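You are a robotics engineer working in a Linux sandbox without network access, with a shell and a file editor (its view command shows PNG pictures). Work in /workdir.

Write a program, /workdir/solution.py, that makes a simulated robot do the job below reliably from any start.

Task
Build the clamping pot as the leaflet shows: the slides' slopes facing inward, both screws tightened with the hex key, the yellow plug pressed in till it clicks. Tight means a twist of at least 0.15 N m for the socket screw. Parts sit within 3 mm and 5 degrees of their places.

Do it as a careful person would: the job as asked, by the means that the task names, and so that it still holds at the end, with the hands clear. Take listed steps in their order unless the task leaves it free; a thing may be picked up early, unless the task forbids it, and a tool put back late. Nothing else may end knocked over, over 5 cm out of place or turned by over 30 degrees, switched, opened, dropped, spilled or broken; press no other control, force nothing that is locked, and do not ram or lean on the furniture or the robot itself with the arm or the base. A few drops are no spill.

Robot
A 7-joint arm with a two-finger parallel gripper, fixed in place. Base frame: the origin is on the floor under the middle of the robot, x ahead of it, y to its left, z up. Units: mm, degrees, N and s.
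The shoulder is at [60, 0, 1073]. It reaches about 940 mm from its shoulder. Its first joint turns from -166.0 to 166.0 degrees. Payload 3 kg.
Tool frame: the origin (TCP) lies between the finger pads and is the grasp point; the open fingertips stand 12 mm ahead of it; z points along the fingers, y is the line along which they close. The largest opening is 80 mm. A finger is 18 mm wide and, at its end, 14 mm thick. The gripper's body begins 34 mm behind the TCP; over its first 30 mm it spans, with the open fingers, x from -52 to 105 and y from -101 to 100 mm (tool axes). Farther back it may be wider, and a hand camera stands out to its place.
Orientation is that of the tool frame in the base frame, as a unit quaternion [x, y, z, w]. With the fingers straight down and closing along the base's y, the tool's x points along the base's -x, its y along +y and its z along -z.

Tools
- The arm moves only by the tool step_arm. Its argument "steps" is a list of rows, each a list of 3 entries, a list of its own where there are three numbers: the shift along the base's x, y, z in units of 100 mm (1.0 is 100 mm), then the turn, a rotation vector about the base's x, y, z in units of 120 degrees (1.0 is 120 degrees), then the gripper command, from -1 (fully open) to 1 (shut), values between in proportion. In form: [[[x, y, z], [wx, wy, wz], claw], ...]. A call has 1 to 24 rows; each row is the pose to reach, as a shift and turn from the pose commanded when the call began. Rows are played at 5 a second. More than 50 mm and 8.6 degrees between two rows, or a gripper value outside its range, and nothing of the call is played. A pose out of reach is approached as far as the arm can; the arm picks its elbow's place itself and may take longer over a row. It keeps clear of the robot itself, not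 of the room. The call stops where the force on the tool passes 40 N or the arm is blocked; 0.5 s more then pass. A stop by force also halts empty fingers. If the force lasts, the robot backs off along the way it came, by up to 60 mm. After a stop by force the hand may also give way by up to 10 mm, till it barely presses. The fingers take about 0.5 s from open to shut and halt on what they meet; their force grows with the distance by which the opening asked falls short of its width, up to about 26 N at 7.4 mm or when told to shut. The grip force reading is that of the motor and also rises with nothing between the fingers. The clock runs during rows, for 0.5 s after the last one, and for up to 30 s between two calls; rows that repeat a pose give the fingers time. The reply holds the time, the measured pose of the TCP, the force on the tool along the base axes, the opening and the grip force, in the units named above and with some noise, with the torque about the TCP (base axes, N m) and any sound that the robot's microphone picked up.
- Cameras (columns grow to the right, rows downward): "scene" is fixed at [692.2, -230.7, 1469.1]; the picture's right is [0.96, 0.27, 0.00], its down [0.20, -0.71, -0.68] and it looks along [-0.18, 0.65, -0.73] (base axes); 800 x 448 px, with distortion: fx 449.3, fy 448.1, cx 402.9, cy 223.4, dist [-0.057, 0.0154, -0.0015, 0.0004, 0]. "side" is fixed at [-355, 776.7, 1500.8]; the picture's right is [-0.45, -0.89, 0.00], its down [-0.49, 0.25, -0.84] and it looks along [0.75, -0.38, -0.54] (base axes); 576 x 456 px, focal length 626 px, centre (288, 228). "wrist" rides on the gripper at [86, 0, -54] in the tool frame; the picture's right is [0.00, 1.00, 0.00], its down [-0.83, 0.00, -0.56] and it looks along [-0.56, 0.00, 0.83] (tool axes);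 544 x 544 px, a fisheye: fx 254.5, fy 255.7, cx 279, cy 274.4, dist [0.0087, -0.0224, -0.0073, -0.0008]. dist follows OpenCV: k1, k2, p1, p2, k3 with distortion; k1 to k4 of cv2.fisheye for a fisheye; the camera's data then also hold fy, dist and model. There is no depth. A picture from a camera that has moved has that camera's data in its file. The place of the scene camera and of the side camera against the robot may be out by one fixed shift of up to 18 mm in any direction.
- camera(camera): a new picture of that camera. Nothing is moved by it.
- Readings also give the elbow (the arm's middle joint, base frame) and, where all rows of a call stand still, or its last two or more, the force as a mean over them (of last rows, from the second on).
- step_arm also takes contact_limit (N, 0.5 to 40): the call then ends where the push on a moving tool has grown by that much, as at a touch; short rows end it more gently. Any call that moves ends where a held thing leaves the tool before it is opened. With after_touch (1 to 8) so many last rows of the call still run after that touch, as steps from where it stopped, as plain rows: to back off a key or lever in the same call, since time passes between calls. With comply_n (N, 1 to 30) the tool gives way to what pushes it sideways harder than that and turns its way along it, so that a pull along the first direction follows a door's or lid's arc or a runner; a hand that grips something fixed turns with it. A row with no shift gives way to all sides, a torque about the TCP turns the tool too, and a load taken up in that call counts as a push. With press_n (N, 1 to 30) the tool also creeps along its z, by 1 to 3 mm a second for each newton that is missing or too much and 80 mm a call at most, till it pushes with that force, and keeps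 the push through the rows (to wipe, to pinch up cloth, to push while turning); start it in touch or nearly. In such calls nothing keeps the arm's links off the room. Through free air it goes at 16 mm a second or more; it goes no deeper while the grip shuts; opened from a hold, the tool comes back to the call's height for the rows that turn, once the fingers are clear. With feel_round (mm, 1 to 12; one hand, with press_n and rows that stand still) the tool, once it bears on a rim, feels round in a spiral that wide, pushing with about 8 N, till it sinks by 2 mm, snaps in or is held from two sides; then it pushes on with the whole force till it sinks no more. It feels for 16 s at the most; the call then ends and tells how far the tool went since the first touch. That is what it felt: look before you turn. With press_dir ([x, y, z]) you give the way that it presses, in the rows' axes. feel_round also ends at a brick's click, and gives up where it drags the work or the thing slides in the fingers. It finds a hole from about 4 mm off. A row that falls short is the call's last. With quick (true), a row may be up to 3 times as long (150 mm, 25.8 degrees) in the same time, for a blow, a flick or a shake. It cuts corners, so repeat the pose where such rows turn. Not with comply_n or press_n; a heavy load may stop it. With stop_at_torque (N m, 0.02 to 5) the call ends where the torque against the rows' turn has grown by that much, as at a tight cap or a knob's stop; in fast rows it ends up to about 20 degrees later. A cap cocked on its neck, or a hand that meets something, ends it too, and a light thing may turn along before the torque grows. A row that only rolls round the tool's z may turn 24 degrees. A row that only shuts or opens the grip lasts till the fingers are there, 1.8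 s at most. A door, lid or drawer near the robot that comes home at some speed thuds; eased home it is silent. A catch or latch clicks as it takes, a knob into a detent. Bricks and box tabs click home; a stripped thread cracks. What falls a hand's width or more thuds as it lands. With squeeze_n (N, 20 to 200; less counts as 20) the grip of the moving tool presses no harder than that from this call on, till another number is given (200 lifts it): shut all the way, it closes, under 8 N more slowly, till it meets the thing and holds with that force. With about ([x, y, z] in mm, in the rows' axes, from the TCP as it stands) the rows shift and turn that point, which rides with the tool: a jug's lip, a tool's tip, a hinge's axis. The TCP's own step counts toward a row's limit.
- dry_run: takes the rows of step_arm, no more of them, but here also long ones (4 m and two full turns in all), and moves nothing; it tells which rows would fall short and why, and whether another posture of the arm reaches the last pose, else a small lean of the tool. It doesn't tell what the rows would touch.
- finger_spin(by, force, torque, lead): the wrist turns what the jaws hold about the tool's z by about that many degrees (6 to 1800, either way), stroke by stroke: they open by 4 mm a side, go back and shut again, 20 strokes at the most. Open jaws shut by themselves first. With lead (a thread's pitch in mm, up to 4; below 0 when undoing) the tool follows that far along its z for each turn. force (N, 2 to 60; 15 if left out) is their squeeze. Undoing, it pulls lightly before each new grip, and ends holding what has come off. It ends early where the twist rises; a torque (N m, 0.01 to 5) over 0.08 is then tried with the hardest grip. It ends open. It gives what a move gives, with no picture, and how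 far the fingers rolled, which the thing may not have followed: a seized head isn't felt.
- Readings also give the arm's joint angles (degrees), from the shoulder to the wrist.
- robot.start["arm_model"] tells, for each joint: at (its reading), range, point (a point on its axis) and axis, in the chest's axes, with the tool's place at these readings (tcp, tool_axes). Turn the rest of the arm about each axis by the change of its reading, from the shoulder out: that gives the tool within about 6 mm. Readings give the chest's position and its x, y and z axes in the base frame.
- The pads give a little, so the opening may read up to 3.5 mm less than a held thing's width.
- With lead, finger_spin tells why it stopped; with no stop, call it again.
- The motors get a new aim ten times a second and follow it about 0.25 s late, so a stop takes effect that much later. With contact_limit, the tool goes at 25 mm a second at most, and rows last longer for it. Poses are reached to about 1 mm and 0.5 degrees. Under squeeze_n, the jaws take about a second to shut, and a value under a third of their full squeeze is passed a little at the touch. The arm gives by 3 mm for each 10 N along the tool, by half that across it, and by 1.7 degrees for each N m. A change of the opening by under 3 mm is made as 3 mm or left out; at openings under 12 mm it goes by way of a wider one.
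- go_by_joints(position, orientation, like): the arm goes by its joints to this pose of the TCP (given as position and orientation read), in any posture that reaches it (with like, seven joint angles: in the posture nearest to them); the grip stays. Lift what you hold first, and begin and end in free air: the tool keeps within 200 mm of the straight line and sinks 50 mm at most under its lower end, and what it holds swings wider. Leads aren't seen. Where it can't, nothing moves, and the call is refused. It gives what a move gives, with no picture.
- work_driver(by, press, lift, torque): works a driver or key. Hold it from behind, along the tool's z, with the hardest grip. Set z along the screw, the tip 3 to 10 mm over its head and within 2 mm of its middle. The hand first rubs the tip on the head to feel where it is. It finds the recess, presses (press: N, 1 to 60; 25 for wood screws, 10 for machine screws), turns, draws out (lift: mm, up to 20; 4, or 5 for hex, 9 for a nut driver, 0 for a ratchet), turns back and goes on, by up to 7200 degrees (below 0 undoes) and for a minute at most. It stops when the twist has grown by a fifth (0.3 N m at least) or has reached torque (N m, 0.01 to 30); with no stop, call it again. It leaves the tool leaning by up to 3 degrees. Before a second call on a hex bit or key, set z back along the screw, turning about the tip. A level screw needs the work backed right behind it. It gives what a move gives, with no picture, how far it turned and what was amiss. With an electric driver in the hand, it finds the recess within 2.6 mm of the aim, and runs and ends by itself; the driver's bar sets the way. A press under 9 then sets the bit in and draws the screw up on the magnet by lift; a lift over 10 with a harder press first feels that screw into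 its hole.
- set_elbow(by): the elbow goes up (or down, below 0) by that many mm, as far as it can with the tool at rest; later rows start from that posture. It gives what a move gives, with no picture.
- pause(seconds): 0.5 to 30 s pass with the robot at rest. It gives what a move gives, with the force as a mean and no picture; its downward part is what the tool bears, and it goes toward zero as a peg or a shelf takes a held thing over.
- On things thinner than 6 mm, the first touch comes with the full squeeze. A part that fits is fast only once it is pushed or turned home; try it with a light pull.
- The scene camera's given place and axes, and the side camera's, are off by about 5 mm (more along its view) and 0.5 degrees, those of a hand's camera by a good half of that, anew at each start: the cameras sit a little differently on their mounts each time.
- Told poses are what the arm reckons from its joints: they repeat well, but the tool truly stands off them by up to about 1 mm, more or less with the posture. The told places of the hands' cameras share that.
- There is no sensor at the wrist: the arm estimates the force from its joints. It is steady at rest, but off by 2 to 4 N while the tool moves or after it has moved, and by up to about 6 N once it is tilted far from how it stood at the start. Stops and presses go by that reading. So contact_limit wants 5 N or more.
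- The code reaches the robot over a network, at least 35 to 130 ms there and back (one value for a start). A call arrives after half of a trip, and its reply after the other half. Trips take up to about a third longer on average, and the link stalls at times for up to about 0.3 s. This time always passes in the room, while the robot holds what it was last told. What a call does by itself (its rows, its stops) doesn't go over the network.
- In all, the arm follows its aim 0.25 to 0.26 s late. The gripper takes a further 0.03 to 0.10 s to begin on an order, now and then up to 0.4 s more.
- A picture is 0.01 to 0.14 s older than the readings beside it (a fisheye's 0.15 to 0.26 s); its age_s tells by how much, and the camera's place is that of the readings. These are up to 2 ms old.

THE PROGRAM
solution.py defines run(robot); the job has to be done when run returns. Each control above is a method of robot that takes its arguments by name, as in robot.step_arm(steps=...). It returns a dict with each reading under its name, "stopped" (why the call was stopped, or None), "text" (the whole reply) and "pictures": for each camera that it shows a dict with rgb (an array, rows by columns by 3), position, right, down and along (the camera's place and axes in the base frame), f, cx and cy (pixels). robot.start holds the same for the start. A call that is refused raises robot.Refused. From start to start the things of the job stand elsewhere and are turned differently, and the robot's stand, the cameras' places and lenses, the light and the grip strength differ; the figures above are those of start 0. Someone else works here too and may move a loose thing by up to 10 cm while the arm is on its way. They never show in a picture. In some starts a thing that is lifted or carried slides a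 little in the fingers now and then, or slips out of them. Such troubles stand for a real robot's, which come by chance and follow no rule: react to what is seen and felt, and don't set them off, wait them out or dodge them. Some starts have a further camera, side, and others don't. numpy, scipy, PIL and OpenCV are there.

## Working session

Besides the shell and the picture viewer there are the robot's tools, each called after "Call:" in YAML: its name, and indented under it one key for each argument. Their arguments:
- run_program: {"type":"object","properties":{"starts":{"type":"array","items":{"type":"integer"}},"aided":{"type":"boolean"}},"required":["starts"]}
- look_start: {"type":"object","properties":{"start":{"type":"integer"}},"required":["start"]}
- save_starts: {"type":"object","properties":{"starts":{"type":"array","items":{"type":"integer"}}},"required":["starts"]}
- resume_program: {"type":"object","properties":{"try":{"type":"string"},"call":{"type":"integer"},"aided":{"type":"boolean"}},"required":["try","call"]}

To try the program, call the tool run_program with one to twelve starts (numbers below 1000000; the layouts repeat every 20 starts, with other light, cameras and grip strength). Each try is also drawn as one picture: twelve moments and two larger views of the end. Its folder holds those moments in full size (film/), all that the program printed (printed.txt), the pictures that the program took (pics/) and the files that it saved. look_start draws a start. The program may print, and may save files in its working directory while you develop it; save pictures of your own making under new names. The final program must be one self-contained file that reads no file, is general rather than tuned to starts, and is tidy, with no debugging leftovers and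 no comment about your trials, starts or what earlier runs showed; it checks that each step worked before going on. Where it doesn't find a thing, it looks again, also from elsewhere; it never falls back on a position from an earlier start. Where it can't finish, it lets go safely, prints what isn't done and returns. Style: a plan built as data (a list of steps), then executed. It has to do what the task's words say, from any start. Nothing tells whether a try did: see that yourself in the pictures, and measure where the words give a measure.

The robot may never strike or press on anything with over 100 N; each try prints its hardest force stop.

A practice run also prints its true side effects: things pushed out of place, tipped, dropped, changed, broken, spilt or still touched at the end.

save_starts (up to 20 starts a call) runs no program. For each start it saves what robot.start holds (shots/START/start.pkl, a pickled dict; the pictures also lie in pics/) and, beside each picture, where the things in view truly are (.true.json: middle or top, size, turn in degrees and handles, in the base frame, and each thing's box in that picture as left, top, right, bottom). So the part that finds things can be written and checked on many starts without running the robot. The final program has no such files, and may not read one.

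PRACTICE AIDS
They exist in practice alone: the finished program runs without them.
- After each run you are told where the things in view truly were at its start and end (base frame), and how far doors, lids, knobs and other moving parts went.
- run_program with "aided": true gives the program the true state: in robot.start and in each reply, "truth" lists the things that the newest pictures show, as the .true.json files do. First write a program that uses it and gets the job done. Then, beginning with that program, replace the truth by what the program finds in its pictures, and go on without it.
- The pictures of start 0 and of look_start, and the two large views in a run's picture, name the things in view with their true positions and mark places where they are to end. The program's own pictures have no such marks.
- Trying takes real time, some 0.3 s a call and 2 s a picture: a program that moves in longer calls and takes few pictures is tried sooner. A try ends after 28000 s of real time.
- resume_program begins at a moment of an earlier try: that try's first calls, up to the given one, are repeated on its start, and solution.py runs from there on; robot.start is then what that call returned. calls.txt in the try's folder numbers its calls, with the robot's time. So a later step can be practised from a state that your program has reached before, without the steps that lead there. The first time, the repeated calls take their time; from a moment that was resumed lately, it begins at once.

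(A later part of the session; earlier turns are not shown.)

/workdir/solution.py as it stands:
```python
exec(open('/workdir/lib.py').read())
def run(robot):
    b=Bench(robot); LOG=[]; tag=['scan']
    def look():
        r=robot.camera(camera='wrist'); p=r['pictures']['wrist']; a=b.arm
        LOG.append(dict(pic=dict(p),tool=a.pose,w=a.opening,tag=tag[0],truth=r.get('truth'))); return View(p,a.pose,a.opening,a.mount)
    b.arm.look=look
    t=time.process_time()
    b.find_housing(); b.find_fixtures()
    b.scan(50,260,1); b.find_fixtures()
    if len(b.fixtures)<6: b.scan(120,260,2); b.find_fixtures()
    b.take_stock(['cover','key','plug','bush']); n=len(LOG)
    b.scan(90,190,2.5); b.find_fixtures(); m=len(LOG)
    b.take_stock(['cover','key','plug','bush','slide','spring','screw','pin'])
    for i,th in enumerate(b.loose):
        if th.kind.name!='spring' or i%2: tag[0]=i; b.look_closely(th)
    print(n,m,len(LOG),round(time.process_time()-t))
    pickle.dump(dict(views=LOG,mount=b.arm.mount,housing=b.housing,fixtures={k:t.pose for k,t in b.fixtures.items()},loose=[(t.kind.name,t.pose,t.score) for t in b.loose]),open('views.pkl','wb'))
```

```bash
cd /workdir; cat runs/013_start14/solution.py; cut -c1-420 runs/013_start14/printed.txt; cat runs/014_start14/solution.py;  cut -c1-420 runs/014_start14/printed.txt
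```

```text
exec(open('/workdir/exp.py').read())
def run(robot):
    start(robot,14); hy=heading(H[:,0]); b=heading(H[:3,3]-SHOULDER); a.claw=1
    p=carry(H,(32.5,-32.5,27))
    for k in range(3):
        a.move(shifted(a.aim,Z*8)); T=pose_of(p+Z*(97+6),tool_turn(b+45)); a.move(shifted(T,Z*5),T,settle=2); snap('above')
        a.read(robot.work_driver(by=3600,press=10,lift=5,torque=0.6)); a.lose_aim(); say('drive'); print(a.reply['t'],a.reply['moment'],lean_and_yaw(a.pose)[:2]); snap('above')
        if a.stopped and 'recess' not in a.stopped: break
    a.move(shifted(a.aim,Z*60),step=10,settle=2)
    t=true(S,'cover')[0]; K=upright(t['centre'],t['yaw'])@upright((48,-58-68,-34),90); y=best_yaw(K[:3,3],[t['yaw']+90,t['yaw']-90])
    G=pose_of(K[:3,3]+(.4,.2,97),tool_turn(y)); goto(shifted(G,Z*50),z=940,settle=2); snap('above'); a.move(shifted(G,-Z*3),step=3,contact_limit=8); say('key')
    if a.pose[2,3]>G[2,3]+5: feel('key',4)
    a.grip(40); a.move(shifted(a.aim,Z*60),settle=2); snap('after')
    t=true(S,'plug')[0]; c=np.array(t['centre']); y=t['yaw']+90
    held=pick(PLUG,upright(c-Z*9),y,22,52,spread=(2,2,1,.5,.5,.1))
    t=over(upright(carry(H,(0,0,31.5)),b-y),held,3); a.move(shifted(t,-Z*12),step=1.5,contact_limit=8); say('plug'); snap('above')
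    a.play([a.aim]*12,press_n=28); say('press'); a.grip(50); a.move(shifted(a.aim,Z*35),settle=2); snap('after')
drive inH [ 31.39 -33.81 116.47] F [-1.1  0.1  1. ] w 17.7 39.4 stop: the twist has grown | stops so far: 2, the hardest at 40 N / turned: 153.0
385.9 [-0.03, -0.06, 0.07] (array([ 0.76, -0.13,  0.  ]), np.float64(108.1389621337427))
key inH [-204.31 -223.96   56.34] F [ 3.  -2.9  4.6] w 17.7 38.8 stop:  | stops so far: 2, the hardest at 40 N
fit [-0.3   1.44 -1.37  0.03 -0.07  0.  ] 0.57
grip inH [-250.95 -208.     32.62] F [-0.8 -1.6  1.9] w 0.0 30.6 stop:  | mean force: [-0.84, -1.63, 2.15] / stops so far: 5, the hardest at 43 N
in hand [ 0.4   0.51  0.07  0.62  0.06 -0.01] 0.06
housing [-0.42  0.17  0.22 -0.   -0.    0.03] 0.16
plug inH [ 1.98 -3.59 81.63] F [-0.3 -0.4 -0.3] w 0.0 30.5 stop:  | stops so far: 5, the hardest at 43 N
press inH [ 3.01 -3.86 44.62] F [-9.8 -8.4 26.4] w 0.0 30.4 stop:  | mean force: [-4.52, -4.24, 12.69] / stops so far: 5, the hardest at 43 N
exec(open('/workdir/exp.py').read())
def run(robot):
    start(robot,14); hy=heading(H[:,0]); b=heading(H[:3,3]-SHOULDER)
    t=true(S,'plug')[0]; c=np.array(t['centre']); y=t['yaw']+90
    a.grip(52); up(940); R=tool_turn(y+180-25,30); G=pose_of(c+Z*5.5-R@np.array([0,0,5]),R); back=shifted(G,-70*R[:,2])
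    r=robot.dry_run(steps=a.rows([shifted(back,Z*80),back,G])); print({k:v for k,v in r.items() if k not in('pictures',)})
    a.move(shifted(back,Z*80),back,settle=2); snap('above'); a.move(G,step=10,contact_limit=10); say('at'); a.grip(0); say('grip'); held=inverse(G)@upright(c-Z*9+(.4,.2,0))
    a.move(shifted(G,Z*12),shifted(back,Z*12),shifted(back,Z*90),step=20,settle=2); snap('held')
    t=upright(carry(H,(0,0,31.5)),-90)@inverse(held); a.move(shifted(t,Z*60),shifted(t,Z*4),settle=2); snap('above'); a.move(shifted(t,-Z*12),step=1.5,contact_limit=8); say('plug'); print(carry(inverse(H)@a.pose@held,Z*0)); snap('above')
    a.grip(50); a.move(shifted(a.aim,Z*45),settle=2); snap('after'); a.grip(16)
    P=pose_of(carry(H,(0,0,50+14)),tool_turn(b)); a.move(shifted(P,Z*10),P); a.move(shifted(P,-Z*10),step=1.5,contact_limit=8); say('touch')
    a.play([a.aim]*12,press_n=28); say('press'); a.move(shifted(a.aim,Z*35),settle=2); snap('after')
    a.grip(40); up(980); J=[]
    for r in (450,600,720):
        for lean in (0,60,120,180,240,300):
            for tilt in (45,):
                p=pose_of(SHOULDER*[1,1,0]+level(30)*r+Z*(900 if r<700 else 930),tool_turn(30+lean,tilt))
                if wrap(lean-45)+45>195 or wrap(lean-45)+45<-105: p=pose_of(p[:3,3],tool_turn(30+lean+180,-tilt))
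                if r>700 and 100<lean<260: continue
                path=between(a.aim,p); d=robot.dry_run(steps=a.rows(path[len(path)%3::3][-23:]+[p]))['text']
                ok=a.move(p,settle=2); J.append((p,a.pose,a.reply)); print(r,lean,ok,int(strain(p)),a.reply['joint angles'] if 'joint angles' in a.reply else list(a.reply),d[:70].replace('\n','/'))
    pickle.dump((robot.start.get('arm_model'),J),open('joints.pkl','wb'))
{'stopped': None, 'text': 'every row is in reach', 'every row is in reach': ''}
at inH [-258.51 -204.09   -5.66] F [0.  0.3 1.1] w 51.6 0.1 stop: stopped in row 9: the force on the tool passed its limit at 40 N (the readings are from after the stop); the c | stops so far: 3, the hardest at 40 N
grip inH [-258.74 -204.07   -5.66] F [-0.3 -0.2  0.3] w 36.3 38.9 stop:  | mean force: [-0.35, -0.02, 0.95] / stops so far: 3, the hardest at 40 N
plug inH [ 2.88  2.76 53.16] F [-0.6  1.5  3.6] w 36.3 39.0 stop: stopped in row 5: the force on the tool changed by as much as was asked; the commanded pose now lies on the ro | stops so far: 3, the hardest at 40 N
[ 0.81  0.71 34.32]
touch inH [ 0.86 -0.14 56.84] F [-1.1 -1.9  5.3] w 16.2 0.0 stop:  | stops so far: 3, the hardest at 40 N
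press inH [ 0.91 -0.01 55.74] F [-10.2  -7.   28.1] w 16.2 0.7 stop:  | mean force: [-9.6, -6.58, 26.17] / heard: snap / stops so far: 3, the hardest at 40 N
450 0 True -105 [14.6, 25.6, 16.6, 110.9, -5.2, 89.6, 4.7] every row is in reach
450 60 True -133 [20.9, 17.8, 22.1, 124.9, -37.9, 77.9, -24.4] every row is in reach
450 120 True 18 [17.4, 2.0, 22.2, 148.7, -79.0, 43.4, -43.1] every row is in reach
450 180 True 75 [-70.2, 42.7, 84.8, 153.5, -139.5, 30.1, -78.3] every row is in reach
450 240 True 18 [-76.7, 72.5, 75.5, 150.4, -65.2, 27.0, -38.9] every row is in reach
450 300 True -58 [-51.2, 45.1, 71.2, 127.5, -7.1, 65.8, 59.6] every row is in reach
600 0 True -20 [1.5, 66.1, 53.8, 60.1, -35.4, 117.4, 19.5] every row is in reach
600 60 True -99 [0.3, 55.3, 56.8, 86.5, -65.5, 107.3, -21.7] every row is in reach
600 120 True -88 [-20.9, 42.9, 66.3, 121.4, -96.9, 74.2, -51.8] every row is in reach
600 180 True -15 [-42.2, 48.5, 67.7, 127.3, -128.2, 27.9, -89.9] every row is in reach
600 240 True -121 [-53.0, 77.3, 75.4, 123.8, -57.5, 31.6, -41.4] every row is in reach
600 300 True -55 [-24.9, 57.7, 58.9, 91.9, -9.1, 78.3, 63.3] every row is in reach
720 0 False 101 [13.5, 75.1, 45.4, 27.4, -23.8, 119.3, 32.4] would fall short: row 3, 4, 5 (row 3: the arm is stretched; short by 9
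720 60 False 19 [40.2, 68.7, -14.4, 30.5, -6.1, 109.0, -30.6] would fall short: row 5, 6, 7 (row 5: the arm is stretched; short by 9
720 300 False 19 [16.2, 70.7, 21.9, 28.8, 5.4, 107.0, 41.0] would fall short: row 5, 6, 7 (row 5: the arm is stretched; short by 4
```

```bash
cd /workdir; grep -h "feel" runs/00[89]*/printed.txt runs/01[012]*/printed.txt | cut -c1-520 | head -5; grep -h -i "driver\|drive" runs/012*/printed.txt | cut -c1-520 | head -8
```

```text
spring feel inH [-1.58 49.05 25.51] F [-0.7 -0.5  7.4] w 14.7 38.6 stop:  | mean force: [-0.66, -0.49, 7.94] / the tool went since the first touch: [-2.0, -2.0, -0.2]
spring feel inH [-60.27  -1.17  30.43] F [ 2.4 -3.5  3. ] w 20.1 38.6 stop:  | mean force: [0.06, -2.58, 4.03] / the tool went since the first touch: [-4.2, -8.0, -3.1] / stops so far: 1, the hardest at 40 N
spring feel inH [  7.36 -51.37  34.07] F [ 0.4 -3.1  6.5] w 0.0 0.0 stop:  | mean force: [1.01, -0.98, 8.18] / the tool went since the first touch: [-0.6, 2.1, -1.9] / stops so far: 2, the hardest at 40 N
pin feel inH [31.71 33.29 19.12] F [ 0.8 -0.6  1.3] w 6.9 39.9 stop: stopped in row 4: it sank and bears again, or is held from t | mean force: [-1.11, -1.2, 6.63] / the tool went since the first touch: [-1.0, -1.1, -11.1] / stops so far: 2, the hardest at 40 N
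pin feel inH [-31.19 -31.82  42.07] F [ 2.8 -2.5  7.4] w 6.9 39.0 stop:  | mean force: [0.21, -0.29, 7.96] / the tool went since the first touch: [-3.4, -0.2, -1.8] / stops so far: 3, the hardest at 40 N
drive inH [ 29.52 -32.88 130.87] F [-0.9 -1.1 -0.5] w 17.7 38.9 stop:  | stops so far: 2, the hardest at 40 N / turned: 524.0
drive inH [ 30.47 -32.83 127.77] F [ 0.6 -1.2  0.6] w 17.7 38.9 stop:  | stops so far: 2, the hardest at 40 N / turned: 1090.0
drive inH [ 32.97 -36.66 121.35] F [-1.2 -2.1  1.5] w 17.7 39.1 stop: the bit has found no recess | mean force: [0.02, -0.88, 3.59] / stops so far: 2, the hardest at 40 N / turned: 242.0
```

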